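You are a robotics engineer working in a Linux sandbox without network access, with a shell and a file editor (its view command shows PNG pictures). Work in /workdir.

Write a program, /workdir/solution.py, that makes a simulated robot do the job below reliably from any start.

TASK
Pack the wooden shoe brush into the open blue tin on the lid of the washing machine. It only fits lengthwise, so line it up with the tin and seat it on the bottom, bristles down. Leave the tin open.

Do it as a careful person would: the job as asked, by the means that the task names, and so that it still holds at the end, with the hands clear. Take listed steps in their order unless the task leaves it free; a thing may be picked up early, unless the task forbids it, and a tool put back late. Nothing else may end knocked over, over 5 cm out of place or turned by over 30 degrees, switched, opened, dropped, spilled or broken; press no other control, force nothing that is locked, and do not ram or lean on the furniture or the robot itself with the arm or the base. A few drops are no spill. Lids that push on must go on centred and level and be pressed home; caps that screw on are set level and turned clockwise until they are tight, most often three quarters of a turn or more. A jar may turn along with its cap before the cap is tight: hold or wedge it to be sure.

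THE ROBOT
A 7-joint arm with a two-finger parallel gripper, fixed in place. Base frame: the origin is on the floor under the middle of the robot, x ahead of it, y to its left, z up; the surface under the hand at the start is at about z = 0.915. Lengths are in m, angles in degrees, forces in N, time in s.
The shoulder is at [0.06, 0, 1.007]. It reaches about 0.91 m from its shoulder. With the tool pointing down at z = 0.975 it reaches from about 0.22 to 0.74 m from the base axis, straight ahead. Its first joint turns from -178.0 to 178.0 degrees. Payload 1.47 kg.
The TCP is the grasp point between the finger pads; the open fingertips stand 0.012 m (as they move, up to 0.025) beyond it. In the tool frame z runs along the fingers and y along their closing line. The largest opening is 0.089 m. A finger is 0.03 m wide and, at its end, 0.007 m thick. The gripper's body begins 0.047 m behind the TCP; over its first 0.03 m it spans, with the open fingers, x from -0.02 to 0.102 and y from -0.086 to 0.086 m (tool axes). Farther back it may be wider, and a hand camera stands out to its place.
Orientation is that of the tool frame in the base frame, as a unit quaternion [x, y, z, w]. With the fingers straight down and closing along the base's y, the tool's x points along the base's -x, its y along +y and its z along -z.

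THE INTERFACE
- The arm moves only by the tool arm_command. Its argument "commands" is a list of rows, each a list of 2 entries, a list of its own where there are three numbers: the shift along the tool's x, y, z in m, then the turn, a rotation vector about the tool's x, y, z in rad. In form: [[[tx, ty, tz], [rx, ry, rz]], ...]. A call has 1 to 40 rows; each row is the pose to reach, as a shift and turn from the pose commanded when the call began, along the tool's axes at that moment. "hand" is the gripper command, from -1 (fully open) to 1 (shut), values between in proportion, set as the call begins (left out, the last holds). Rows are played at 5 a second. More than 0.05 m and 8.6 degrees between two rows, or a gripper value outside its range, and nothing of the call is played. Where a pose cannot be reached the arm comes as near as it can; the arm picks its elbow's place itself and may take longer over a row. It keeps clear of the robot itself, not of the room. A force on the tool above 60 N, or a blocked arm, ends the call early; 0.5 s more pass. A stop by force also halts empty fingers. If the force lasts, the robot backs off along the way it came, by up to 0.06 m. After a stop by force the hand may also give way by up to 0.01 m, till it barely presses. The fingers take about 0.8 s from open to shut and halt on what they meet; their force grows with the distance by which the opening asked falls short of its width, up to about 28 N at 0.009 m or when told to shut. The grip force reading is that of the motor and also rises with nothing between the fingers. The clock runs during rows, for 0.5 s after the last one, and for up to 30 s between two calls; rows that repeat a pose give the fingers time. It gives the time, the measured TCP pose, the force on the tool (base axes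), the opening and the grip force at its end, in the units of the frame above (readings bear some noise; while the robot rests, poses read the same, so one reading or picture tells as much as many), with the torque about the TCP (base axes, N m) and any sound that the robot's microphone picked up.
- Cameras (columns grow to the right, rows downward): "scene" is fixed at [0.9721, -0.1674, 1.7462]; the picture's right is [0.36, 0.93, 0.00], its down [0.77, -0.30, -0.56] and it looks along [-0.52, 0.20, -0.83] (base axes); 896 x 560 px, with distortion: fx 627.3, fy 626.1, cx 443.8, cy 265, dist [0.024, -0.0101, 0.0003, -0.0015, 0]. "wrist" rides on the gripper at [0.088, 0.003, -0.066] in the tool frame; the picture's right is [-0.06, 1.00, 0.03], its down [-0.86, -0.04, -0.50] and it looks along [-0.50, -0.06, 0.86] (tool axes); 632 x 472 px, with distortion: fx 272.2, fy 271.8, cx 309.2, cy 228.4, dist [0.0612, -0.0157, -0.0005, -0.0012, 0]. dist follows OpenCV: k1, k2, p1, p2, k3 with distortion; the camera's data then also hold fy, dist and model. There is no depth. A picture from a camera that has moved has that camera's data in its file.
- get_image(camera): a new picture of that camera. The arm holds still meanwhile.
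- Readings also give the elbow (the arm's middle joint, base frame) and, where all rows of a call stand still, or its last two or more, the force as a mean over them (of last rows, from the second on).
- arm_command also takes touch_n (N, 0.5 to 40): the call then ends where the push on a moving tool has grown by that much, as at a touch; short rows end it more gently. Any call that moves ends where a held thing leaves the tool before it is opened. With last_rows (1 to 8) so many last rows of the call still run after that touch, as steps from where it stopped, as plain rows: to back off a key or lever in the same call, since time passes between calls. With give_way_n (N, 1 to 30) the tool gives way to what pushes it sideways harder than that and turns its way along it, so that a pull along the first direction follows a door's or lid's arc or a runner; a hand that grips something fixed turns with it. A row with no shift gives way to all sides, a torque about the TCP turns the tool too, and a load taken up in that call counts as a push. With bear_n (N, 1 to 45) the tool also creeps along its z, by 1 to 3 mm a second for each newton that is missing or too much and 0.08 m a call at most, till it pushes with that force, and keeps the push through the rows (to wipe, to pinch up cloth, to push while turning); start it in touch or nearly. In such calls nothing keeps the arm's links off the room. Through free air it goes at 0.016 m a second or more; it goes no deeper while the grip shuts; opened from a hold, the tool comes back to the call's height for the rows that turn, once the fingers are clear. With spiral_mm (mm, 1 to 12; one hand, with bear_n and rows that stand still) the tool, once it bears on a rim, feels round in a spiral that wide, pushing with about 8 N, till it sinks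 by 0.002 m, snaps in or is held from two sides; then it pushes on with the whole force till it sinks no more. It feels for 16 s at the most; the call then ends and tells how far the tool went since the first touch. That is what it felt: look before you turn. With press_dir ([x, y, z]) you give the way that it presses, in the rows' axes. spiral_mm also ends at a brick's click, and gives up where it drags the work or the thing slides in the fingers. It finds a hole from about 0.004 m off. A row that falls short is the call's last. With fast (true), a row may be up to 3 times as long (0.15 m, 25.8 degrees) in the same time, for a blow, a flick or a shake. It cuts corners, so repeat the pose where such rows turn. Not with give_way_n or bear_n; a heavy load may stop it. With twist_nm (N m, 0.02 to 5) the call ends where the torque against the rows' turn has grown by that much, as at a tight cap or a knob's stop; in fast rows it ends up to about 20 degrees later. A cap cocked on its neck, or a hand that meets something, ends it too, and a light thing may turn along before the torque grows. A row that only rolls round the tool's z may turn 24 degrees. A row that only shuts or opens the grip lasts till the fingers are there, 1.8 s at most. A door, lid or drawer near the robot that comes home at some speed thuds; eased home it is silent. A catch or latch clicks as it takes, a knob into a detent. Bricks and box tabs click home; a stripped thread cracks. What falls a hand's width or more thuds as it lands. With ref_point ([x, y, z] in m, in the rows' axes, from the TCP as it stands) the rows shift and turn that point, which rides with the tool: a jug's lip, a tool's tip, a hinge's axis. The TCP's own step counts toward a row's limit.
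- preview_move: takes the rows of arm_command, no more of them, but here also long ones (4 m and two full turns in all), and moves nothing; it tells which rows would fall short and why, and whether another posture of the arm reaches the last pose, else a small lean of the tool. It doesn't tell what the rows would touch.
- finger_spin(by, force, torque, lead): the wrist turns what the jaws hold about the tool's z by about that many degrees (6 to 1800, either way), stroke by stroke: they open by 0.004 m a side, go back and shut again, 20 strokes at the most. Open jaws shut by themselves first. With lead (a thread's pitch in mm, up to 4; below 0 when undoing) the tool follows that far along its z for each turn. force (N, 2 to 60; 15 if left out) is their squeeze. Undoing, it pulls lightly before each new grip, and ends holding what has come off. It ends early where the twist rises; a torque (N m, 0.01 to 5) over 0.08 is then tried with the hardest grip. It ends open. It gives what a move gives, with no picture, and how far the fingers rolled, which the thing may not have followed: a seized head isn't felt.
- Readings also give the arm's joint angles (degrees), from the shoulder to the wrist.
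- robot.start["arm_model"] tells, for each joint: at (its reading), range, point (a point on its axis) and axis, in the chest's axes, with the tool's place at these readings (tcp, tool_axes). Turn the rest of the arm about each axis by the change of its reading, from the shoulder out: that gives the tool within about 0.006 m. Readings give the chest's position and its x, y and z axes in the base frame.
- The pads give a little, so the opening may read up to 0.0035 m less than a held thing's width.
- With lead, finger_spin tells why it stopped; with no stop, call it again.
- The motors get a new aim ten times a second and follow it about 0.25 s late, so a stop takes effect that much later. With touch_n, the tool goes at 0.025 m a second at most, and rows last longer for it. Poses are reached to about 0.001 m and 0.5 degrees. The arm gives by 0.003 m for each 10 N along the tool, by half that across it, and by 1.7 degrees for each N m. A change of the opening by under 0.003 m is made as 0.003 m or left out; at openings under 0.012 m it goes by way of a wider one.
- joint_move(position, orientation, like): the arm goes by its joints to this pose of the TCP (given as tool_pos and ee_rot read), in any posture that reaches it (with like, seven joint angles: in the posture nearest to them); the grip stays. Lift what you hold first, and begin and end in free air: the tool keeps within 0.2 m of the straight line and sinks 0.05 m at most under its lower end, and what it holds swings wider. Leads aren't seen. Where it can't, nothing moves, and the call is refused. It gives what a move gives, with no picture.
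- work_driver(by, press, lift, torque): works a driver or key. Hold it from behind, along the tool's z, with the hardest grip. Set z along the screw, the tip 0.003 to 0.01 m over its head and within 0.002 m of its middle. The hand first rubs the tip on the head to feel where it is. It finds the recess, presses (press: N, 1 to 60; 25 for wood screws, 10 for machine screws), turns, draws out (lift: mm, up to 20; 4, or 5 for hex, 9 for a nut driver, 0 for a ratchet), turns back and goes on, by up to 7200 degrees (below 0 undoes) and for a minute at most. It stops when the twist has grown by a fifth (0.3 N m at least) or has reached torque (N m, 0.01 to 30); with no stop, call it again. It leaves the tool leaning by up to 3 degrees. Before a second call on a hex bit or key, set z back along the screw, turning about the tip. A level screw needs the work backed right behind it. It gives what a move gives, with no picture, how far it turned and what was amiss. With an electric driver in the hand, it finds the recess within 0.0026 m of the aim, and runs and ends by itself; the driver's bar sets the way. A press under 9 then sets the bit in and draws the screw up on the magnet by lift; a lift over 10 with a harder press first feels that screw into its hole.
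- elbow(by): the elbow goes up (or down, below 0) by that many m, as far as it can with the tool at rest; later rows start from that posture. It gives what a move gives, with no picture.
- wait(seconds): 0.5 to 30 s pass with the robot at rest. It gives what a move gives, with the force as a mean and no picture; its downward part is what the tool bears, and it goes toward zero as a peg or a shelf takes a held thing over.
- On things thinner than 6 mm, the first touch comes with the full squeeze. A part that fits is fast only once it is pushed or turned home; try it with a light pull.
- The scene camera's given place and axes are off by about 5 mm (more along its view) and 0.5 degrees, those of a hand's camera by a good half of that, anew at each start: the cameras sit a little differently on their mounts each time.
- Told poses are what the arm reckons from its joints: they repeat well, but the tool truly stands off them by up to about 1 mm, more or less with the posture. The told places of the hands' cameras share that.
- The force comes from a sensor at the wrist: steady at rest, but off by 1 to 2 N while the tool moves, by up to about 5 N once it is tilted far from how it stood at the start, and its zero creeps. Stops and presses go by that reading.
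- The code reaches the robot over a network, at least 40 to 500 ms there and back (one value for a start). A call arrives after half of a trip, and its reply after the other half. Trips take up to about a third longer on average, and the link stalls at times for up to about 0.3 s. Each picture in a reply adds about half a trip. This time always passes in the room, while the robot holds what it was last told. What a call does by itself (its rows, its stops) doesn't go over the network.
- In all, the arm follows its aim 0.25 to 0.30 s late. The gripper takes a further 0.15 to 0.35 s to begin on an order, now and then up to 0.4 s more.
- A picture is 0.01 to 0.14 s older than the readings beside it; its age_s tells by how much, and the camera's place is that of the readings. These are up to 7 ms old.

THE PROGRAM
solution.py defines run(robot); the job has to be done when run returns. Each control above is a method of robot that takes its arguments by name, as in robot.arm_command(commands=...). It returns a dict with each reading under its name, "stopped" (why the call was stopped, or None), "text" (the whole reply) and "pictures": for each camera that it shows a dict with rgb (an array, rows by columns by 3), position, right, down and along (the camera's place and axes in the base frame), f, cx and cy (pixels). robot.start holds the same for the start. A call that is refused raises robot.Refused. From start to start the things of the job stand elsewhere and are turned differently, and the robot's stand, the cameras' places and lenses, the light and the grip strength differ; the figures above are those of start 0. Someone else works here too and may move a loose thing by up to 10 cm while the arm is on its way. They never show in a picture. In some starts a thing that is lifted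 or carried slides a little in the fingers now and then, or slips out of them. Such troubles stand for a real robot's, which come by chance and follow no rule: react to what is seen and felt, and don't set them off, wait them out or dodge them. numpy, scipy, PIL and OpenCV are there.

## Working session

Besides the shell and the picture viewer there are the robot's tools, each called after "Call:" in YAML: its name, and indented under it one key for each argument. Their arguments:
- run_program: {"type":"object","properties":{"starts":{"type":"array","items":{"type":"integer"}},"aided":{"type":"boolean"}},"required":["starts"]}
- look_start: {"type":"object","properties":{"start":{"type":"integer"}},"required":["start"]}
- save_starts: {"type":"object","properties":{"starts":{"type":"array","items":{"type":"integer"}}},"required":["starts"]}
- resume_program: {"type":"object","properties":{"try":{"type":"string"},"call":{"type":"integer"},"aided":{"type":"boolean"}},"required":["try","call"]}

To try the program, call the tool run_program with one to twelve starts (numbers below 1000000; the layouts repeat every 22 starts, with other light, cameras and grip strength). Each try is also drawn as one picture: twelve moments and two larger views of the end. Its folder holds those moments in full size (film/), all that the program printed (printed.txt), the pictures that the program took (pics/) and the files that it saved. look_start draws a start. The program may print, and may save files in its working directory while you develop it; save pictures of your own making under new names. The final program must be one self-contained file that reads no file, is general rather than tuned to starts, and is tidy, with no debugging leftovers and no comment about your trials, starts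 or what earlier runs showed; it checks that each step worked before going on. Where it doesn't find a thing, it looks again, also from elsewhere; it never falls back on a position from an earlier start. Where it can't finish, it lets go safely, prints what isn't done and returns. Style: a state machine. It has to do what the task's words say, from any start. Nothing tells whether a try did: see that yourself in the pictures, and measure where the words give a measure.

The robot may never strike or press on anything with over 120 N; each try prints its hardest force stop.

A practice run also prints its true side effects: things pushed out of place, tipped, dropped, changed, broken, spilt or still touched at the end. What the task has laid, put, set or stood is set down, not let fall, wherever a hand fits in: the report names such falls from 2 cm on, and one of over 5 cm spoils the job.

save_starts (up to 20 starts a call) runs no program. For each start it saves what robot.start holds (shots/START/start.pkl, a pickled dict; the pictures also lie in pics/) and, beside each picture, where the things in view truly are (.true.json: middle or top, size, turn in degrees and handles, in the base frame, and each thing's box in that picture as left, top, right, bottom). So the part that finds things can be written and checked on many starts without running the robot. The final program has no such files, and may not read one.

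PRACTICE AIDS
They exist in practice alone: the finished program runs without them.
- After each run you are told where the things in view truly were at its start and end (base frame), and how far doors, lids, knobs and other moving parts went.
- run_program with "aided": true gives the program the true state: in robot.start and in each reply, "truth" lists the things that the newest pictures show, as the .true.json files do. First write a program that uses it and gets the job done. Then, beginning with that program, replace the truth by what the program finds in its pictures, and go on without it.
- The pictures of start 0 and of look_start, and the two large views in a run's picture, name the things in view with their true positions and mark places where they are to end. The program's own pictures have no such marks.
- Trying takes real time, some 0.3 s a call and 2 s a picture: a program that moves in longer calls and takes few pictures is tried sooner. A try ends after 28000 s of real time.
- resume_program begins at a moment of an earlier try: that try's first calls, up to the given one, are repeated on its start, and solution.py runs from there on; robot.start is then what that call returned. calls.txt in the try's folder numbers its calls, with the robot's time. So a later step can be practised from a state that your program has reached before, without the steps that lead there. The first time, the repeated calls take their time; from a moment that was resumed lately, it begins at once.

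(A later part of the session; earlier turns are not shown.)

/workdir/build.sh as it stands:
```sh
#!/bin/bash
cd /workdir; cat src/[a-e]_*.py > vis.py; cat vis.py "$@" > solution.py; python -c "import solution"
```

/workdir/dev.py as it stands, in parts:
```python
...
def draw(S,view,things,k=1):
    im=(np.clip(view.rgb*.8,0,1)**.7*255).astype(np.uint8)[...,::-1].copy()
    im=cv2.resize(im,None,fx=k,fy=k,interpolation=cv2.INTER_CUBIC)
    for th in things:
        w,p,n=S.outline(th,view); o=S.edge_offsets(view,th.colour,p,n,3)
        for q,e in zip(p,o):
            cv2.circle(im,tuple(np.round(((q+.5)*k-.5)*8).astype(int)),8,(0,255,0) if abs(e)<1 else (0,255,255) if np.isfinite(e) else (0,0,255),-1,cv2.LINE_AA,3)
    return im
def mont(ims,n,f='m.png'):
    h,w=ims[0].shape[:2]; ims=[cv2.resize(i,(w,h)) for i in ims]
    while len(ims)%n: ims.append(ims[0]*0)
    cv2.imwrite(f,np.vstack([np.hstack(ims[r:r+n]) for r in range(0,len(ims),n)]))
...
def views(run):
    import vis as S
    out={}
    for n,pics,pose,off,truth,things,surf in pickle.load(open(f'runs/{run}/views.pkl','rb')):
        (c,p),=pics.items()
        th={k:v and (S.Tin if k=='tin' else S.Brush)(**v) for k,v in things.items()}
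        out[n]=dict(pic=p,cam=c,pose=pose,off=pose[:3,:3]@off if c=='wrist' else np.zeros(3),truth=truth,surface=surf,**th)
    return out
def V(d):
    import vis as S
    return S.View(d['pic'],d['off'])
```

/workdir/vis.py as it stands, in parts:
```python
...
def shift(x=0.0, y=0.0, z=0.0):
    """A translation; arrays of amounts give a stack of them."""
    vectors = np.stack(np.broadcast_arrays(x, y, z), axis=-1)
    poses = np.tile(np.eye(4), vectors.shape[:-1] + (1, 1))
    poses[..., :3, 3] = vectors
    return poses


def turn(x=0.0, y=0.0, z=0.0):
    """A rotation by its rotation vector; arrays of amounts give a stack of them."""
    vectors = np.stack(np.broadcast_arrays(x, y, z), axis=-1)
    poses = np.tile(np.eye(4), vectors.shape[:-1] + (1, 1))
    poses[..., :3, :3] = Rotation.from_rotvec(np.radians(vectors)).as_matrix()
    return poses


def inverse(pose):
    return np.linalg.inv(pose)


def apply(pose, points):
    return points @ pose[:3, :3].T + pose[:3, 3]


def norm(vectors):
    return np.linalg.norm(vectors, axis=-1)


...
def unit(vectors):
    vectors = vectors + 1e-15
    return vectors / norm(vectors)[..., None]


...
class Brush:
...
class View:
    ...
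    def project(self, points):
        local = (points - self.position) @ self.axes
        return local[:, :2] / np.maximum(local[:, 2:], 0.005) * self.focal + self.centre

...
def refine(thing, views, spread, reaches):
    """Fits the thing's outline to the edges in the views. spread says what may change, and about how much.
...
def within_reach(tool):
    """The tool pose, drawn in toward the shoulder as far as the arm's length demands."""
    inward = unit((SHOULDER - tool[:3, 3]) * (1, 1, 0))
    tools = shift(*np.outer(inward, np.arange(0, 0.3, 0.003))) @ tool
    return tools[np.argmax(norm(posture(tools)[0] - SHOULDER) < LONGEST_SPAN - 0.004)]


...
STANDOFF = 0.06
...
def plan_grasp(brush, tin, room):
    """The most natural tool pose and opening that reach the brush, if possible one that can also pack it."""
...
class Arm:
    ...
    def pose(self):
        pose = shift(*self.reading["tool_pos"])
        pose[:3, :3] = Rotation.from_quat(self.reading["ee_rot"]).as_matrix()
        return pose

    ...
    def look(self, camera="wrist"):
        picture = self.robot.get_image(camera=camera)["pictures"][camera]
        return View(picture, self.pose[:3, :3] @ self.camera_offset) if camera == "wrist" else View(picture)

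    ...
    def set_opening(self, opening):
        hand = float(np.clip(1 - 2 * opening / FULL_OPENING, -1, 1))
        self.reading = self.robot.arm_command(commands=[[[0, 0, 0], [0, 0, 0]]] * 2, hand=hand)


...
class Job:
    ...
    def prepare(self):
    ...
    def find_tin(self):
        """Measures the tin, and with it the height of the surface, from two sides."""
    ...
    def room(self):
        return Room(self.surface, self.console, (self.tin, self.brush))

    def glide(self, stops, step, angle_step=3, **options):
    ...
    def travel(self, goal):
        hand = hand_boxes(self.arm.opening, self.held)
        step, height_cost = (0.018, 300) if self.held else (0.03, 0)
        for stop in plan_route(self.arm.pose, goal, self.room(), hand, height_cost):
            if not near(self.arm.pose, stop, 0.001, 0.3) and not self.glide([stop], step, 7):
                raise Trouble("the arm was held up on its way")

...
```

Call:
run_program:
  starts: [1,14,17,19,21,15]
  aided: true

```text
start 1: the program ran to its end; ended at 88 s after 48 calls; force stops 0; side effects: none; picture: runs/007_start1/film.png
truly, at the start (base frame, m): shoe brush middle [0.856, 0.119, 0.956], turned -144.0 degrees; laces tin top [0.547, 0.142, 0.938], turned 137.0 degrees; laces tin lid middle [0.505, 0.096, 1.042], turned to 110.0 degrees (shut 0.0, open 110.0); laces tin middle [0.547, 0.142, 0.966], turned 137.0 degrees
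truly, at the end (base frame, m): shoe brush middle [0.544, 0.142, 0.96], turned 137.0 degrees; laces tin top [0.548, 0.144, 0.938], turned 137.0 degrees; laces tin lid middle [0.506, 0.099, 1.042], turned to 110.0 degrees (shut 0.0, open 110.0); laces tin middle [0.548, 0.144, 0.966], turned 137.0 degrees; washer lid middle [0.666, -0.035, 0.93], turned to -0.0 degrees (shut 0.0, open 100.0); open polish tin middle [0.759, -0.005, 0.943], turned 0.0 degrees
truly, parts that move: laces tin lid turns from 0 (shut) to 110 (open) degrees: 110 at the start, 110 to 110 on the way, 110 at the end; washer lid turns from 0 (shut) to 100 (open) degrees: -0 at the start, -0 to -0 on the way, -0 at the end; washer load size knob turns from 0 (shut) to 120 (open) degrees: 60 at the start, 60 to 60 on the way, 60 at the end; washer temperature knob turns from 0 (shut) to 120 (open) degrees: 0 at the start, 0 to 0 on the way, 0 at the end; washer cycle dial turns from 0 (shut) to 275 (open) degrees: 0 at the start, 0 to 0 on the way, 0 at the end; washer start button slides from 0 (shut) to 4 (open) mm: -0 at the start, -0 to -0 on the way, -0 at the end; dryer timer dial turns from 0 (shut) to 280 (open) degrees: -0 at the start, -0 to -0 on the way, -0 at the end
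Done: the brush lies in the open tin, bristles down.
prepare find_tin find_brush approach grasp lift carry align find_tin carry align insert release verify t=87

start 14: the program ran to its end; ended at 57 s after 32 calls; force stops 0; side effects: none; picture: runs/007_start14/film.png
truly, at the start (base frame, m): shoe brush middle [0.822, 0.012, 0.944], turned -74.0 degrees; laces tin top [0.672, -0.008, 0.926], turned 175.0 degrees
truly, at the end (base frame, m): shoe brush middle [0.673, -0.009, 0.948], turned -4.0 degrees; laces tin top [0.672, -0.008, 0.926], turned 175.0 degrees; laces tin lid middle [0.666, -0.07, 1.03], turned to 110.0 degrees (shut 0.0, open 110.0); laces tin middle [0.672, -0.008, 0.954], turned 175.0 degrees; washer lid middle [0.72, -0.135, 0.918], turned to -0.0 degrees (shut 0.0, open 100.0); open polish tin middle [0.816, -0.112, 0.931], turned -6.0 degrees
truly, parts that move: laces tin lid turns from 0 (shut) to 110 (open) degrees: 110 at the start, 110 to 110 on the way, 110 at the end; washer lid turns from 0 (shut) to 100 (open) degrees: -0 at the start, -0 to -0 on the way, -0 at the end
Done: the brush lies in the open tin, bristles down.
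prepare find_tin find_brush approach grasp lift carry align insert release verify t=56

start 17: the program ran to its end; ended at 50 s after 34 calls; force stops 0; side effects: none; picture: runs/007_start17/film.png
truly, at the start (base frame, m): shoe brush middle [0.837, 0.054, 0.955], turned -52.0 degrees; laces tin top [0.517, 0.075, 0.937], turned 179.0 degrees; lint bin lid middle [0.177, -0.483, 1.201], turned to -0.0 degrees (shut 0.0, open 88.0); laces tin lid middle [0.516, 0.013, 1.042], turned to 110.0 degrees (shut 0.0, open 110.0); laces tin middle [0.517, 0.075, 0.965], turned 179.0 degrees
truly, at the end (base frame, m): shoe brush middle [0.519, 0.076, 0.959], turned 0.0 degrees; laces tin top [0.519, 0.078, 0.937], turned 179.0 degrees; laces tin lid middle [0.517, 0.016, 1.042], turned to 110.0 degrees (shut 0.0, open 110.0); laces tin middle [0.519, 0.078, 0.965], turned 179.0 degrees; washer lid middle [0.683, -0.111, 0.93], turned to -0.0 degrees (shut 0.0, open 100.0); open polish tin middle [0.779, -0.076, 0.942], turned -4.0 degrees
truly, parts that move: lint bin lid turns from 0 (shut) to 88 (open) degrees: -0 at the start, -0 to -0 on the way, -0 at the end; laces tin lid turns from 0 (shut) to 110 (open) degrees: 110 at the start, 110 to 110 on the way, 110 at the end; washer lid turns from 0 (shut) to 100 (open) degrees: -0 at the start, -0 to -0 on the way, -0 at the end; washer temperature knob turns from 0 (shut) to 120 (open) degrees: 0 at the start, 0 to 0 on the way, 0 at the end; washer load size knob turns from 0 (shut) to 120 (open) degrees: 60 at the start, 60 to 60 on the way, 60 at the end; washer cycle dial turns from 0 (shut) to 275 (open) degrees: 0 at the start, 0 to 0 on the way, 0 at the end; washer start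 button slides from 0 (shut) to 4 (open) mm: -0 at the start, -0 to -0 on the way, -0 at the end; dryer timer dial turns from 0 (shut) to 280 (open) degrees: -0 at the start, -0 to -0 on the way, -0 at the end
Done: the brush lies in the open tin, bristles down.
prepare find_tin find_brush approach grasp lift carry align carry align insert release verify t=50

start 19: the program ran to its end; ended at 56 s after 33 calls; force stops 0; side effects: none; picture: runs/007_start19/film.png
truly, at the start (base frame, m): shoe brush middle [0.698, 0.003, 0.956], turned -88.0 degrees; laces tin top [0.438, -0.029, 0.938], turned 173.0 degrees; laces tin lid middle [0.431, -0.091, 1.043], turned to 110.0 degrees (shut 0.0, open 110.0); laces tin middle [0.438, -0.029, 0.966], turned 173.0 degrees; laundry pod middle [0.579, -0.392, 1.435], turned 10.0 degrees; lint bin lid middle [0.159, -0.444, 1.203], turned to -0.0 degrees (shut 0.0, open 88.0); laundry pod middle [0.639, -0.402, 1.435], turned 50.0 degrees; washer lid middle [0.641, -0.04, 0.931], turned to -0.0 degrees (shut 0.0, open 100.0)
truly, at the end (base frame, m): shoe brush middle [0.436, -0.032, 0.96], turned -6.0 degrees; laces tin top [0.438, -0.029, 0.938], turned 173.0 degrees; laces tin lid middle [0.431, -0.091, 1.043], turned to 110.0 degrees (shut 0.0, open 110.0); laces tin middle [0.438, -0.029, 0.966], turned 173.0 degrees; washer lid middle [0.641, -0.04, 0.931], turned to -0.0 degrees (shut 0.0, open 100.0)
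truly, parts that move: laces tin lid turns from 0 (shut) to 110 (open) degrees: 110 at the start, 110 to 110 on the way, 110 at the end; lint bin lid turns from 0 (shut) to 88 (open) degrees: -0 at the start, -0 to -0 on the way, -0 at the end; washer lid turns from 0 (shut) to 100 (open) degrees: -0 at the start, -0 to -0 on the way, -0 at the end
Done: the brush lies in the open tin, bristles down.
prepare find_tin find_brush approach grasp lift carry align carry align insert release verify t=56

start 21: the program ran to its end; ended at 64 s after 40 calls; force stops 0; side effects: none; picture: runs/007_start21/film.png
truly, at the start (base frame, m): shoe brush middle [0.77, 0.112, 0.949], turned -45.0 degrees; laces tin top [0.517, 0.112, 0.931], turned 64.0 degrees; laces tin lid middle [0.461, 0.14, 1.035], turned to 110.0 degrees (shut 0.0, open 110.0); laces tin middle [0.517, 0.112, 0.959], turned 64.0 degrees; washer lid middle [0.704, -0.081, 0.923], turned to -0.0 degrees (shut 0.0, open 100.0)
truly, at the end (base frame, m): shoe brush middle [0.511, 0.114, 0.953], turned 63.0 degrees; laces tin top [0.516, 0.112, 0.931], turned 64.0 degrees; laces tin lid middle [0.461, 0.14, 1.035], turned to 110.0 degrees (shut 0.0, open 110.0); laces tin middle [0.516, 0.112, 0.959], turned 64.0 degrees; washer lid middle [0.704, -0.081, 0.923], turned to -0.0 degrees (shut 0.0, open 100.0)
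truly, parts that move: laces tin lid turns from 0 (shut) to 110 (open) degrees: 110 at the start, 110 to 110 on the way, 110 at the end; washer lid turns from 0 (shut) to 100 (open) degrees: -0 at the start, -0 to -0 on the way, -0 at the end; washer temperature knob turns from 0 (shut) to 120 (open) degrees: 0 at the start, 0 to 0 on the way, 0 at the end; washer load size knob turns from 0 (shut) to 120 (open) degrees: 60 at the start, 60 to 60 on the way, 60 at the end; washer cycle dial turns from 0 (shut) to 275 (open) degrees: 0 at the start, 0 to 0 on the way, 0 at the end; washer start button slides from 0 (shut) to 4 (open) mm: -0 at the start, -0 to -0 on the way, -0 at the end
Done: the brush lies in the open tin, bristles down.
prepare find_tin find_brush approach find_brush find_brush approach grasp lift carry align insert release verify t=64

start 15: the program ran to its end; ended at 175 s after 106 calls; force stops 0; side effects: none; picture: runs/007_start15/film.png
truly, at the start (base frame, m): shoe brush middle [0.87, -0.123, 0.95], turned 41.0 degrees; laces tin top [0.515, 0.113, 0.932], turned 118.0 degrees; laces tin lid middle [0.46, 0.084, 1.037], turned to 110.0 degrees (shut 0.0, open 110.0); laces tin middle [0.515, 0.113, 0.96], turned 118.0 degrees; washer lid middle [0.701, -0.086, 0.925], turned to -0.0 degrees (shut 0.0, open 100.0); lint bin lid middle [0.203, -0.47, 1.197], turned to -0.0 degrees (shut 0.0, open 88.0); open polish tin middle [0.787, -0.239, 0.937], turned -2.0 degrees
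truly, at the end (base frame, m): shoe brush middle [0.511, 0.113, 0.954], turned -62.0 degrees; laces tin top [0.515, 0.114, 0.932], turned 118.0 degrees; laces tin lid middle [0.46, 0.085, 1.037], turned to 110.0 degrees (shut 0.0, open 110.0); laces tin middle [0.515, 0.114, 0.96], turned 118.0 degrees; washer lid middle [0.701, -0.086, 0.925], turned to -0.0 degrees (shut 0.0, open 100.0)
truly, parts that move: laces tin lid turns from 0 (shut) to 110 (open) degrees: 110 at the start, 110 to 110 on the way, 110 at the end; washer lid turns from 0 (shut) to 100 (open) degrees: -0 at the start, -0 to -0 on the way, -0 at the end; lint bin lid turns from 0 (shut) to 88 (open) degrees: -0 at the start, -0 to -0 on the way, -0 at the end; washer cycle dial turns from 0 (shut) to 275 (open) degrees: 0 at the start, 0 to 0 on the way, 0 at the end; washer start button slides from 0 (shut) to 4 (open) mm: -0 at the start, -0 to -0 on the way, -0 at the end; washer load size knob turns from 0 (shut) to 120 (open) degrees: 60 at the start, 60 to 60 on the way, 60 at the end; washer temperature knob turns from 0 (shut) to 120 (open) degrees: 0 at the start, 0 to 0 on the way, 0 at the end
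Done: the brush lies in the open tin, bristles down.
prepare find_tin find_brush approach grasp lift carry park approach grasp lift !Slipped recover find_tin find_brush approach grasp lift carry !Slipped recover find_tin find_brush approach grasp lift carry !Slipped recover find_tin find_brush approach grasp lift carry align carry align insert release verify t=174
```

```bash
cd /workdir && c(){ sed 's/ F \[[^]]*\]//; s/ s tin:/ T/; s/ j \[[^]]*\]//; s/{.scale.*//' | cut -c1-220; }; echo S1; grep -A4 "STATE align\|STATE lift" runs/007_start1/log.txt | c; echo S21; sed -n '/STATE approach/,/STATE grasp/p' runs/007_start21/log.txt | c | grep -v "=>"; echo S15; grep -B1 "left the tool\|'hand': 1.0.*w 0.04" runs/007_start15/log.txt | grep " t[0-9]" | c;  for s in 17 19 15 14 21; do echo S$s; grep -A4 "STATE align" runs/007_start$s/log.txt | c | grep -v "STATE\|=>"; done
```

```text
S1
STATE lift
   17 t31 6r  [0.8371 0.1124 1.0177 yaw 42.6 tilt 26.7] w 0.0462   brush:[0.854, 0.118] z0.971 y-143.0 t0 T[0.547, 0.142] z0.936 y137.0 t0
   18 pic wrist  brush:[0.854, 0.118] z0.971 y-143.0 t0 T[0.547, 0.142] z0.936 y137.0 t0
     fit Brush [0.8591 0.1104 0.9697 yaw 36.2 tilt 15.7] sup 0.62 cov 0.97 
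  => tin [0.5470 0.1424 0.9342 yaw 137.6 tilt 0.0] held [-0.0018 -0.0008 0.0528 yaw -0.4 tilt 21.5] carried [0.8591 0.1104 0.9697 yaw 36.2 tilt 15.7]
--
STATE align
   22 pic wrist  brush:[0.552, 0.146] z1.015 y138.0 t12 T[0.547, 0.142] z0.936 y137.0 t0
     fit Brush [0.5503 0.1431 1.0192 yaw -41.4 tilt 5.1] sup 0.62 cov 0.97 
     fit Tin [0.5472 0.1424 0.9342 yaw 138.0 tilt 0.0] sup 0.37 cov 0.97 
  => held [0.0013 -0.0017 0.0514 yaw -0.7 tilt 18.0] carried [0.5503 0.1431 1.0192 yaw -41.4 tilt 5.1]
--
STATE align
   36 pic wrist  brush:[0.549, 0.146] z1.013 y137.0 t11 T[0.547, 0.142] z0.936 y137.0 t0
     fit Brush [0.5469 0.1438 1.0187 yaw -42.2 tilt 2.3] sup 0.62 cov 0.97 
     fit Tin [0.5469 0.1422 0.9351 yaw 138.1 tilt 0.0] sup 0.52 cov 0.97 
  => tin [0.5469 0.1422 0.9351 yaw 138.1 tilt 0.0] held [0.0004 -0.0027 0.0507 yaw -0.9 tilt 19.4] carried [0.5469 0.1438 1.0187 yaw -42.2 tilt 2.3]
S21
STATE approach
   11 t15 9r  [0.7544 0.1172 1.0357 yaw -46.3 tilt 11.8] w 0.0888   brush:[0.699, 0.083] z0.929 y-45.0 t0 T[0.517, 0.112] z0.929 y64.0 t0
   12 t16 2r {'hand': -1.0} [0.7543 0.1173 1.0350 yaw -46.2 tilt 11.8] w 0.0888   brush:[0.69, 0.08] z0.929 y-45.0 t0 T[0.517, 0.112] z0.929 y64.0 t0
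   13 pic wrist  brush:[0.69, 0.08] z0.929 y-45.0 t0 T[0.517, 0.112] z0.929 y64.0 t0
     fit Brush [0.7695 0.1130 0.9280 yaw 134.9 tilt 0.0] sup 0.00 cov 0.00 
STATE find_brush
   14 t19 9r  [0.7102 0.1040 1.1380 yaw 9.1 tilt 29.9] w 0.0888   brush:[0.69, 0.08] z0.929 y-45.0 t0 T[0.517, 0.112] z0.929 y64.0 t0
   15 pic wrist  brush:[0.69, 0.08] z0.929 y-45.0 t0 T[0.517, 0.112] z0.929 y64.0 t0
     fit Brush [0.6896 0.0814 0.9277 yaw 134.9 tilt 0.0] sup 0.99 cov 0.95 
STATE find_brush
   16 t21 3r  [0.6305 0.0736 1.1380 yaw 7.1 tilt 30.1] w 0.0888   brush:[0.69, 0.08] z0.929 y-45.0 t0 T[0.517, 0.112] z0.929 y64.0 t0
   17 pic wrist  brush:[0.69, 0.08] z0.929 y-45.0 t0 T[0.517, 0.112] z0.929 y64.0 t0
     fit Brush [0.6896 0.0809 0.9280 yaw 134.8 tilt 0.0] sup 1.00 cov 0.95 
     fit Brush [0.4255 -0.0381 0.9277 yaw 88.2 tilt 0.0] sup 0.38 cov 0.80 
STATE approach
   18 t24 9r  [0.6891 0.0809 1.0366 yaw -45.3 tilt 0.3] w 0.0888   brush:[0.69, 0.08] z0.929 y-45.0 t0 T[0.517, 0.112] z0.929 y64.0 t0
   19 t25 2r {'hand': -1.0} [0.6894 0.0800 1.0361 yaw -45.2 tilt 0.3] w 0.0888   brush:[0.69, 0.08] z0.929 y-45.0 t0 T[0.517, 0.112] z0.929 y64.0 t0
   20 pic wrist  brush:[0.69, 0.08] z0.929 y-45.0 t0 T[0.517, 0.112] z0.929 y64.0 t0
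     fit Brush [0.6899 0.0812 0.9290 yaw 134.7 tilt 0.0] sup 0.99 cov 0.97 
STATE grasp
S15
   16 t25 2r {'hand': 1.0} [0.8513 -0.1338 0.9778 yaw 35.1 tilt 35.5] w 0.0418   brush:[0.872, -0.125] z0.93 y31.0 t5 T[0.515, 0.113] z0.93 y118.0 t0
   21 t35 22r {'touch_n': 3} [0.6842 -0.0901 0.9862 yaw 30.1 tilt 27.0] w 0.0418 stopped in row 19: the force on the tool changed by as much as was ask  brush:[0.7, -0.081] z0.929 y30.0 t8 T[0.515, 0.113] z0.93 y118.0 t0
   22 t36 2r {'hand': 1.0} [0.6842 -0.0901 0.9862 yaw 30.1 tilt 26.9] w 0.0418   brush:[0.7, -0.081] z0.929 y30.0 t8 T[0.515, 0.113] z0.93 y118.0 t0
   30 t50 2r {'hand': 1.0} [0.7008 -0.0801 0.9794 yaw 30.7 tilt 0.3] w 0.0418   brush:[0.701, -0.08] z0.93 y31.0 t0 T[0.515, 0.113] z0.93 y118.0 t0
   31 t52 6r  [0.7006 -0.0804 1.0109 yaw 30.7 tilt 0.4] w 0.0201 stopped in row 6: the held thing left the tool; the commanded pose is   brush:[0.7, -0.079] z0.93 y30.0 t0 T[0.515, 0.113] z0.93 y118.0 t0
   47 t79 2r {'hand': 1.0} [0.6991 -0.0790 0.9778 yaw 30.0 tilt 0.2] w 0.0418   brush:[0.7, -0.079] z0.93 y30.0 t0 T[0.515, 0.113] z0.93 y118.0 t0
   50 t85 14r  [0.6023 0.0299 1.0591 yaw -61.9 tilt 3.3] w 0.0418   brush:[0.601, 0.028] z1.01 y-62.0 t3 T[0.515, 0.113] z0.93 y118.0 t0
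   51 t86 7r  [0.5520 0.0805 1.0584 yaw -61.8 tilt 3.3] w 0.0307 stopped in row 5: the held thing left the tool; the commanded pose is   brush:[0.554, 0.014] z0.93 y7.0 t0 T[0.515, 0.114] z0.93 y118.0 t0
   67 t111 2r {'hand': 1.0} [0.5656 0.0165 0.9786 yaw 7.5 tilt 4.9] w 0.0418   brush:[0.554, 0.015] z0.93 y8.0 t0 T[0.515, 0.114] z0.93 y118.0 t0
   70 t116 7r  [0.6501 -0.0684 1.0128 yaw 7.5 tilt 5.2] w 0.0307 stopped in row 7: the held thing left the tool; the commanded pose is   brush:[0.604, -0.036] z0.93 y4.0 t0 T[0.515, 0.114] z0.93 y118.0 t0
   87 t142 2r {'hand': 1.0} [0.6031 -0.0362 0.9788 yaw 4.1 tilt 0.2] w 0.0418   brush:[0.604, -0.036] z0.93 y4.0 t0 T[0.515, 0.114] z0.93 y118.0 t0
   97 t161 36r {'touch_n': 3} [0.5155 0.1156 0.9862 yaw -62.3 tilt 11.2] w 0.0418 stopped in row 33: the force on the tool changed by as much as was ask  brush:[0.511, 0.112] z0.933 y-62.0 t11 T[0.515, 0.114] z0.93 y118.
   98 t162 2r {'hand': 1.0} [0.5155 0.1157 0.9862 yaw -62.4 tilt 11.7] w 0.0418   brush:[0.511, 0.112] z0.933 y-62.0 t12 T[0.515, 0.114] z0.93 y118.0 t0
S17
   22 pic wrist  brush:[0.518, 0.078] z1.009 y0.0 t13 T[0.517, 0.075] z0.935 y179.0 t0
     fit Brush [0.5180 0.0781 1.0164 yaw -176.9 tilt 3.9] sup 0.62 cov 0.95 
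     fit Tin [0.5158 0.0769 0.9332 yaw 179.6 tilt 0.0] sup 0.51 cov 0.94 
--
   24 pic wrist  brush:[0.516, 0.079] z1.008 y-3.0 t14 T[0.517, 0.075] z0.935 y179.0 t0
     fit Brush [0.5161 0.0781 1.0155 yaw 179.7 tilt 4.0] sup 0.62 cov 0.95 
     fit Tin [0.5160 0.0770 0.9333 yaw 179.5 tilt 0.0] sup 0.55 cov 0.94 
S19
   21 pic wrist  brush:[0.439, -0.026] z1.016 y-7.0 t4 T[0.438, -0.029] z0.936 y173.0 t0
     fit Brush [0.4400 -0.0273 1.0173 yaw 172.7 tilt 4.7] sup 0.56 cov 0.97 
     fit Tin [0.4380 -0.0292 0.9344 yaw 173.0 tilt 0.0] sup 0.54 cov 0.94 
--
   23 pic wrist  brush:[0.439, -0.026] z1.014 y-6.0 t5 T[0.438, -0.029] z0.936 y173.0 t0
     fit Brush [0.4393 -0.0275 1.0173 yaw 173.3 tilt 4.1] sup 0.58 cov 0.97 
     fit Tin [0.4379 -0.0290 0.9345 yaw 173.1 tilt 0.0] sup 0.54 cov 0.94 
S15
   93 pic wrist  brush:[0.516, 0.115] z1.008 y-62.0 t6 T[0.515, 0.114] z0.93 y118.0 t0
     fit Brush [0.5141 0.1166 1.0150 yaw -61.4 tilt 5.1] sup 0.75 cov 0.99 
     fit Tin [0.5146 0.1151 0.9289 yaw 118.0 tilt 0.0] sup 0.41 cov 0.93 
--
   95 pic wrist  brush:[0.517, 0.116] z1.009 y-62.0 t3 T[0.515, 0.114] z0.93 y118.0 t0
     fit Brush [0.5162 0.1158 1.0121 yaw -61.9 tilt 3.5] sup 0.74 cov 0.99 
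     fit Tin [0.5145 0.1149 0.9290 yaw 118.3 tilt 0.0] sup 0.52 cov 0.93 
S14
   22 pic wrist  brush:[0.674, -0.006] z1.003 y-6.0 t6 T[0.672, -0.008] z0.924 y175.0 t0
     fit Brush [0.6741 -0.0061 1.0060 yaw 174.3 tilt 3.9] sup 0.50 cov 0.95 
     fit Tin [0.6723 -0.0069 0.9233 yaw 174.5 tilt 0.0] sup 0.54 cov 0.96 
S21
   28 pic wrist  brush:[0.519, 0.112] z1.009 y64.0 t4 T[0.517, 0.112] z0.929 y64.0 t0
     fit Brush [0.5174 0.1119 1.0124 yaw -116.5 tilt 3.6] sup 0.81 cov 0.96 
     fit Tin [0.5159 0.1116 0.9281 yaw 62.8 tilt 0.0] sup 0.53 cov 0.95 
```

```bash
cd /workdir && cat > exp1.py <<'E'

def _tb(j):
    t=[t for t in j.arm.reading['truth'] if t['name']=='shoe brush'][0]; return t
def setup(j):
    j.prepare(); j.find_tin()
    ev=[]; moves=0; 
    def rel():
        t=_tb(j); return np.r_[apply(inverse(j.arm.pose),np.array(t['centre']))*1e3,t['tilt']]
    try:
      while moves<24:
        j.arm.set_opening(.089); j.arm.look('scene'); t=_tb(j)
        j.brush=Brush(shift(*t['centre'][:2],j.surface)@turn(z=t['yaw']))
        tool,op=plan_grasp(j.brush,j.tin,j.room()); j.travel(tool@shift(z=-STANDOFF))
        if norm(np.subtract(_tb(j)['centre'],t['centre']))>.003: continue
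        if not j.glide([tool@shift(z=.018)],.004,touch_n=4) or norm(np.subtract(_tb(j)['centre'],t['centre']))>.003: j.glide([tool@shift(z=-STANDOFF)],.02); moves+=1; continue
        j.arm.set_opening(0); j.held=replace(j.brush,pose=inverse(j.arm.pose)@j.brush.pose); j.brush=None
        r0=rel(); t0=j.arm.reading['time']; a=within_reach(shift(z=.04)@j.arm.pose); b=within_reach(shift(*unit((a-j.tin.pose)[:3,3]*(0,1,0))*.04,)@shift(z=.03)@a); ev.append(f'G(t{t["tilt"]})')
        try:
            k=0
            while moves<24:
                moves+=1; k+=1; j.glide([a if k%2 else b],.012); r=rel()
                if np.abs(r-r0).max()>1.8: ev.append(f'm{k}:{np.round(r-r0).astype(int).tolist()}'); r0=r
        except Slipped:
            ev.append(f'm{k}:OUT@{j.arm.reading["time"]-t0:.0f}s'); j.glide([within_reach(shift(z=.06)@j.arm.pose)],.02)
    finally:
        print(' '.join(ev))
    j.run=lambda:None
E
./build.sh hook.py exp1.py
```

```text
(no output)
```

Call:
run_program:
  starts: [4,7,26,29,12,16,19,20]
  aided: true

```text
start 4: the program ran to its end; ended at 69 s after 41 calls; force stops 0; side effects: shoe brush is still touched; picture: runs/008_start4/film.png
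truly, at the start (base frame, m): shoe brush middle [0.686, 0.12, 0.939], turned -127.0 degrees; laces tin top [0.532, 0.029, 0.921], turned 138.0 degrees; laces tin lid middle [0.491, -0.017, 1.026], turned to 110.0 degrees (shut 0.0, open 110.0)
truly, at the end (base frame, m): shoe brush middle [0.682, 0.037, 0.978], turned -127.0 degrees; laces tin top [0.532, 0.029, 0.921], turned 138.0 degrees; washer lid middle [0.665, -0.003, 0.913], turned to -0.0 degrees (shut 0.0, open 100.0); open polish tin middle [0.762, -0.048, 0.926], turned 5.0 degrees; laces tin middle [0.532, 0.029, 0.949], turned 138.0 degrees; laces tin lid middle [0.491, -0.017, 1.026], turned to 110.0 degrees (shut 0.0, open 110.0)
truly, parts that move: laces tin lid turns from 0 (shut) to 110 (open) degrees: 110 at the start, 110 to 110 on the way, 110 at the end; washer lid turns from 0 (shut) to 100 (open) degrees: -0 at the start, -0 to -0 on the way, -0 at the end
G(t0)
prepare find_tin t=69

start 7: the program ran to its end; ended at 62 s after 37 calls; force stops 0; side effects: shoe brush is still touched; picture: runs/008_start7/film.png
truly, at the start (base frame, m): shoe brush middle [0.681, 0.145, 0.951], turned -131.0 degrees; laces tin top [0.506, -0.144, 0.933], turned 124.0 degrees; laces tin lid middle [0.455, -0.179, 1.038], turned to 110.0 degrees (shut 0.0, open 110.0); laces tin middle [0.506, -0.144, 0.961], turned 124.0 degrees; lint bin lid middle [0.239, -0.44, 1.197], turned to -0.0 degrees (shut 0.0, open 88.0)
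truly, at the end (base frame, m): shoe brush middle [0.681, 0.185, 1.022], turned -131.0 degrees; laces tin top [0.506, -0.144, 0.933], turned 124.0 degrees; washer lid middle [0.702, -0.016, 0.926], turned to -0.0 degrees (shut 0.0, open 100.0); washer load size knob middle [1.01, 0.127, 1.028], turned to 60.0 degrees (shut 0.0, open 120.0); laces tin middle [0.506, -0.144, 0.961], turned 124.0 degrees; washer cycle dial middle [1.009, -0.024, 1.01], turned to 0.0 degrees (shut 0.0, open 275.0); open polish tin middle [0.802, -0.2, 0.938], turned 2.0 degrees; laces tin lid middle [0.455, -0.179, 1.038], turned to 110.0 degrees (shut 0.0, open 110.0)
truly, parts that move: laces tin lid turns from 0 (shut) to 110 (open) degrees: 110 at the start, 110 to 110 on the way, 110 at the end; lint bin lid turns from 0 (shut) to 88 (open) degrees: -0 at the start, -0 to -0 on the way, -0 at the end; washer lid turns from 0 (shut) to 100 (open) degrees: -0 at the start, -0 to -0 on the way, -0 at the end; washer load size knob turns from 0 (shut) to 120 (open) degrees: 60 at the start, 60 to 60 on the way, 60 at the end; washer cycle dial turns from 0 (shut) to 275 (open) degrees: 0 at the start, 0 to 0 on the way, 0 at the end; washer start button slides from 0 (shut) to 4 (open) mm: -0 at the start, -0 to -0 on the way, -0 at the end
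G(t0)
prepare find_tin t=62

start 26: the program ran to its end; ended at 63 s after 37 calls; force stops 0; side effects: shoe brush is still touched; picture: runs/008_start26/film.png
truly, at the start (base frame, m): shoe brush middle [0.686, 0.12, 0.939], turned -127.0 degrees; laces tin top [0.532, 0.029, 0.921], turned 138.0 degrees; laces tin lid middle [0.491, -0.017, 1.026], turned to 110.0 degrees (shut 0.0, open 110.0); laces tin middle [0.532, 0.029, 0.949], turned 138.0 degrees; washer lid middle [0.665, -0.003, 0.913], turned to -0.0 degrees (shut 0.0, open 100.0)
truly, at the end (base frame, m): shoe brush middle [0.686, 0.161, 1.007], turned -127.0 degrees; washer lid middle [0.665, -0.003, 0.913], turned to -0.0 degrees (shut 0.0, open 100.0); laces tin middle [0.532, 0.029, 0.949], turned 138.0 degrees; open polish tin middle [0.762, -0.048, 0.926], turned 5.0 degrees; washer cycle dial middle [0.972, 0.005, 0.998], turned to 0.0 degrees (shut 0.0, open 275.0); washer start button middle [0.995, -0.109, 1.009], slid to -0.0 (shut 0.0, open 0.004)
truly, parts that move: laces tin lid turns from 0 (shut) to 110 (open) degrees: 110 at the start, 110 to 110 on the way, 110 at the end; washer lid turns from 0 (shut) to 100 (open) degrees: -0 at the start, -0 to -0 on the way, -0 at the end; washer cycle dial turns from 0 (shut) to 275 (open) degrees: 0 at the start, 0 to 0 on the way, 0 at the end; washer start button slides from 0 (shut) to 4 (open) mm: -0 at the start, -0 to -0 on the way, -0 at the end
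G(t0) m12:[1, 0, 2, 0]
prepare find_tin t=63

start 29: the program ran to its end; ended at 71 s after 37 calls; force stops 0; side effects: shoe brush is still touched; picture: runs/008_start29/film.png
truly, at the start (base frame, m): shoe brush middle [0.681, 0.145, 0.951], turned -131.0 degrees
truly, at the end (base frame, m): shoe brush middle [0.681, 0.185, 1.02], turned -131.0 degrees; washer lid middle [0.702, -0.016, 0.926], turned to -0.0 degrees (shut 0.0, open 100.0); laces tin middle [0.506, -0.144, 0.961], turned 124.0 degrees; open polish tin middle [0.802, -0.2, 0.938], turned 2.0 degrees; laces tin lid middle [0.455, -0.179, 1.038], turned to 110.0 degrees (shut 0.0, open 110.0)
truly, parts that move: laces tin lid turns from 0 (shut) to 110 (open) degrees: 110 at the start, 110 to 110 on the way, 110 at the end; washer lid turns from 0 (shut) to 100 (open) degrees: -0 at the start, -0 to -0 on the way, -0 at the end; lint bin lid turns from 0 (shut) to 88 (open) degrees: -0 at the start, -0 to -0 on the way, -0 at the end
G(t0)
prepare find_tin t=71

start 12: the program ran to its end; ended at 85 s after 53 calls; force stops 0; side effects: shoe brush is still touched; picture: runs/008_start12/film.png
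truly, at the start (base frame, m): shoe brush middle [0.698, 0.164, 0.945], turned -151.0 degrees; laces tin top [0.579, -0.084, 0.927], turned -45.0 degrees
truly, at the end (base frame, m): shoe brush middle [0.664, 0.181, 0.978], turned -153.0 degrees; laces tin top [0.579, -0.084, 0.927], turned -45.0 degrees; washer lid middle [0.702, 0.003, 0.92], turned to -0.0 degrees (shut 0.0, open 100.0); laces tin lid middle [0.623, -0.04, 1.032], turned to 110.0 degrees (shut 0.0, open 110.0); laces tin middle [0.579, -0.084, 0.955], turned -45.0 degrees
truly, parts that move: laces tin lid turns from 0 (shut) to 110 (open) degrees: 110 at the start, 110 to 110 on the way, 110 at the end; washer lid turns from 0 (shut) to 100 (open) degrees: -0 at the start, -0 to -0 on the way, -0 at the end
G(t0) m4:[-35, 0, 26, 24] m5:OUT@8s G(t0) m6:[-1, 0, 10, 0] m8:OUT@13s G(t0) m3:[0, 0, 6, 0]
prepare find_tin t=85

start 16: the program ran to its end; ended at 71 s after 37 calls; force stops 0; side effects: shoe brush is still touched; picture: runs/008_start16/film.png
truly, at the start (base frame, m): shoe brush middle [0.732, 0.06, 0.951], turned 76.0 degrees; laces tin top [0.589, -0.194, 0.933], turned 174.0 degrees
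truly, at the end (base frame, m): shoe brush middle [0.732, 0.1, 1.021], turned 76.0 degrees; laces tin top [0.589, -0.194, 0.933], turned 174.0 degrees; washer temperature knob middle [0.959, 0.096, 1.028], turned to 0.0 degrees (shut 0.0, open 120.0); washer load size knob middle [0.959, 0.011, 1.028], turned to 60.0 degrees (shut 0.0, open 120.0); washer lid middle [0.646, -0.119, 0.926], turned to -0.0 degrees (shut 0.0, open 100.0); washer cycle dial middle [0.952, -0.139, 1.011], turned to 0.0 degrees (shut 0.0, open 275.0); laces tin middle [0.589, -0.194, 0.961], turned 174.0 degrees; open polish tin middle [0.825, -0.219, 0.938], turned 0.0 degrees; laces tin lid middle [0.582, -0.256, 1.038], turned to 110.0 degrees (shut 0.0, open 110.0); washer start button middle [0.965, -0.254, 1.022], slid to -0.0 (shut 0.0, open 0.004); dryer plug middle [1.154, 0.237, 1.138], turned -90.0 degrees
truly, parts that move: laces tin lid turns from 0 (shut) to 110 (open) degrees: 110 at the start, 110 to 110 on the way, 110 at the end; washer lid turns from 0 (shut) to 100 (open) degrees: -0 at the start, -0 to -0 on the way, -0 at the end; washer cycle dial turns from 0 (shut) to 275 (open) degrees: 0 at the start, 0 to 0 on the way, 0 at the end; washer start button slides from 0 (shut) to 4 (open) mm: -0 at the start, -0 to -0 on the way, -0 at the end; washer temperature knob turns from 0 (shut) to 120 (open) degrees: 0 at the start, 0 to 0 on the way, 0 at the end; washer load size knob turns from 0 (shut) to 120 (open) degrees: 60 at the start, 60 to 60 on the way, 60 at the end; dryer timer dial turns from 0 (shut) to 280 (open) degrees: -0 at the start, -0 to -0 on the way, -0 at the end
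G(t0)
prepare find_tin t=70

start 19: the program ran to its end; ended at 65 s after 37 calls; force stops 0; side effects: shoe brush is still touched; picture: runs/008_start19/film.png
truly, at the start (base frame, m): shoe brush middle [0.698, 0.003, 0.956], turned -88.0 degrees; laces tin top [0.438, -0.029, 0.938], turned 173.0 degrees; laces tin lid middle [0.431, -0.091, 1.043], turned to 110.0 degrees (shut 0.0, open 110.0); laces tin middle [0.438, -0.029, 0.966], turned 173.0 degrees; laundry pod middle [0.579, -0.392, 1.435], turned 10.0 degrees; lint bin lid middle [0.159, -0.444, 1.203], turned to -0.0 degrees (shut 0.0, open 88.0); laundry pod middle [0.639, -0.402, 1.435], turned 50.0 degrees; washer lid middle [0.641, -0.04, 0.931], turned to -0.0 degrees (shut 0.0, open 100.0)
truly, at the end (base frame, m): shoe brush middle [0.697, 0.043, 1.022], turned -88.0 degrees; washer lid middle [0.641, -0.04, 0.931], turned to -0.0 degrees (shut 0.0, open 100.0); open polish tin middle [0.839, -0.141, 0.944], turned 0.0 degrees; laces tin middle [0.438, -0.029, 0.966], turned 173.0 degrees; laces tin lid middle [0.431, -0.091, 1.043], turned to 110.0 degrees (shut 0.0, open 110.0)
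truly, parts that move: laces tin lid turns from 0 (shut) to 110 (open) degrees: 110 at the start, 110 to 110 on the way, 110 at the end; lint bin lid turns from 0 (shut) to 88 (open) degrees: -0 at the start, -0 to -0 on the way, -0 at the end; washer lid turns from 0 (shut) to 100 (open) degrees: -0 at the start, -0 to -0 on the way, -0 at the end
G(t0) m5:[1, 0, 4, 0]
prepare find_tin t=65

start 20: the program ran to its end; ended at 70 s after 37 calls; force stops 0; side effects: shoe brush is still touched; picture: runs/008_start20/film.png
truly, at the start (base frame, m): shoe brush middle [0.733, 0.005, 0.945], turned 131.0 degrees; laces tin top [0.53, -0.078, 0.927], turned 59.0 degrees; lint bin lid middle [0.218, -0.495, 1.192], turned to -0.0 degrees (shut 0.0, open 88.0); laces tin lid middle [0.477, -0.046, 1.032], turned to 110.0 degrees (shut 0.0, open 110.0); laces tin middle [0.53, -0.078, 0.955], turned 59.0 degrees
truly, at the end (base frame, m): shoe brush middle [0.73, 0.045, 1.016], turned 131.0 degrees; washer lid middle [0.722, -0.12, 0.92], turned to -0.0 degrees (shut 0.0, open 100.0); open polish tin middle [0.812, -0.163, 0.933], turned -4.0 degrees; laces tin middle [0.53, -0.078, 0.955], turned 59.0 degrees; washer cycle dial middle [1.026, -0.159, 1.005], turned to 0.0 degrees (shut 0.0, open 275.0)
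truly, parts that move: lint bin lid turns from 0 (shut) to 88 (open) degrees: -0 at the start, -0 to -0 on the way, -0 at the end; laces tin lid turns from 0 (shut) to 110 (open) degrees: 110 at the start, 110 to 110 on the way, 110 at the end; washer lid turns from 0 (shut) to 100 (open) degrees: -0 at the start, -0 to -0 on the way, -0 at the end; washer cycle dial turns from 0 (shut) to 275 (open) degrees: 0 at the start, 0 to 0 on the way, 0 at the end
G(t0)
prepare find_tin t=70
```

```bash
cd /workdir && python - <<'E'
import vis as S
from vis import *
from dev import *
ims=[]
def crop(v,th,k=3):
    im=draw(S,v,[th],k); c=v.project(apply(th.pose,np.array([[0,0,.03]])))[0]*k
    return cv2.getRectSubPix(im,(480,860),tuple(map(float,c-[0,40])))
for r,n in (('006_start13',18),('007_start15',18),('007_start15',20),('006_start13',37),('007_start19',21),('007_start14',22)):
    D=views(r); d=D[n]; v=V(d); t=[x for x in d['truth'] if x['name']=='shoe brush'][0]
    b=replace(d['held'],pose=d['pose']@d['held'].pose)
    f,su=refine(b,[v],dict(x=.005,y=.002,z=.005,roll=1,pitch=5,yaw=5,taper=.001),(35,20,10,5,3,3)); print(r,n,su,t['tilt'],f.pose[:3,2].round(2),f.taper)
    ims.append(crop(v,f))
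D=views('006_start13')
for n in (71,78):
    d=D[n]; v=V(d); t=[x for x in d['truth'] if x['name']=='shoe brush'][0]
    o=[refine(Brush(shift(*t['centre'])@turn(z=t['yaw'])@turn(x=s)@shift(z=-.02)),[v],dict(x=.005,y=.002,z=.005,roll=1,pitch=3,yaw=1,taper=.003),(14,9,5,3,3)) for s in(-90,90)]
    f,su=max(o,key=lambda x:x[1]); print(t,su,f.taper); ims.append(crop(v,f))
mont(ims,4)
E
```

```text
006_start13 18 0.6919831223628692 1 [ 0.01 -0.01  1.  ] 0.003130027617213275
007_start15 18 0.6744186046511628 5 [-0.13 -0.1   0.99] 0.002861339186456988
007_start15 20 0.6221198156682027 7 [-0.13 -0.07  0.99] 0.003411990366681645
006_start13 37 0.7783251231527094 0 [-0.01  0.01  1.  ] -0.003474655689046072
007_start19 21 0.575107296137339 4 [-0.07  0.07  1.  ] -0.0029945038357988307
007_start14 22 0.49603174603174605 6 [-0.08  0.08  0.99] -0.0018484161621152972
{'name': 'shoe brush', 'centre': [0.576, -0.061, 0.941], 'size': [0.11, 0.042, 0.04], 'yaw': -59.0, 'tilt': 90, 'foot_top_z': [0.92, 0.962]} 0.9328358208955224 0.000581937211849124
{'name': 'shoe brush', 'centre': [0.576, -0.061, 0.941], 'size': [0.11, 0.042, 0.04], 'yaw': -59.0, 'tilt': 90, 'foot_top_z': [0.92, 0.962]} 0.8342245989304813 0.00034546202860413403
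```

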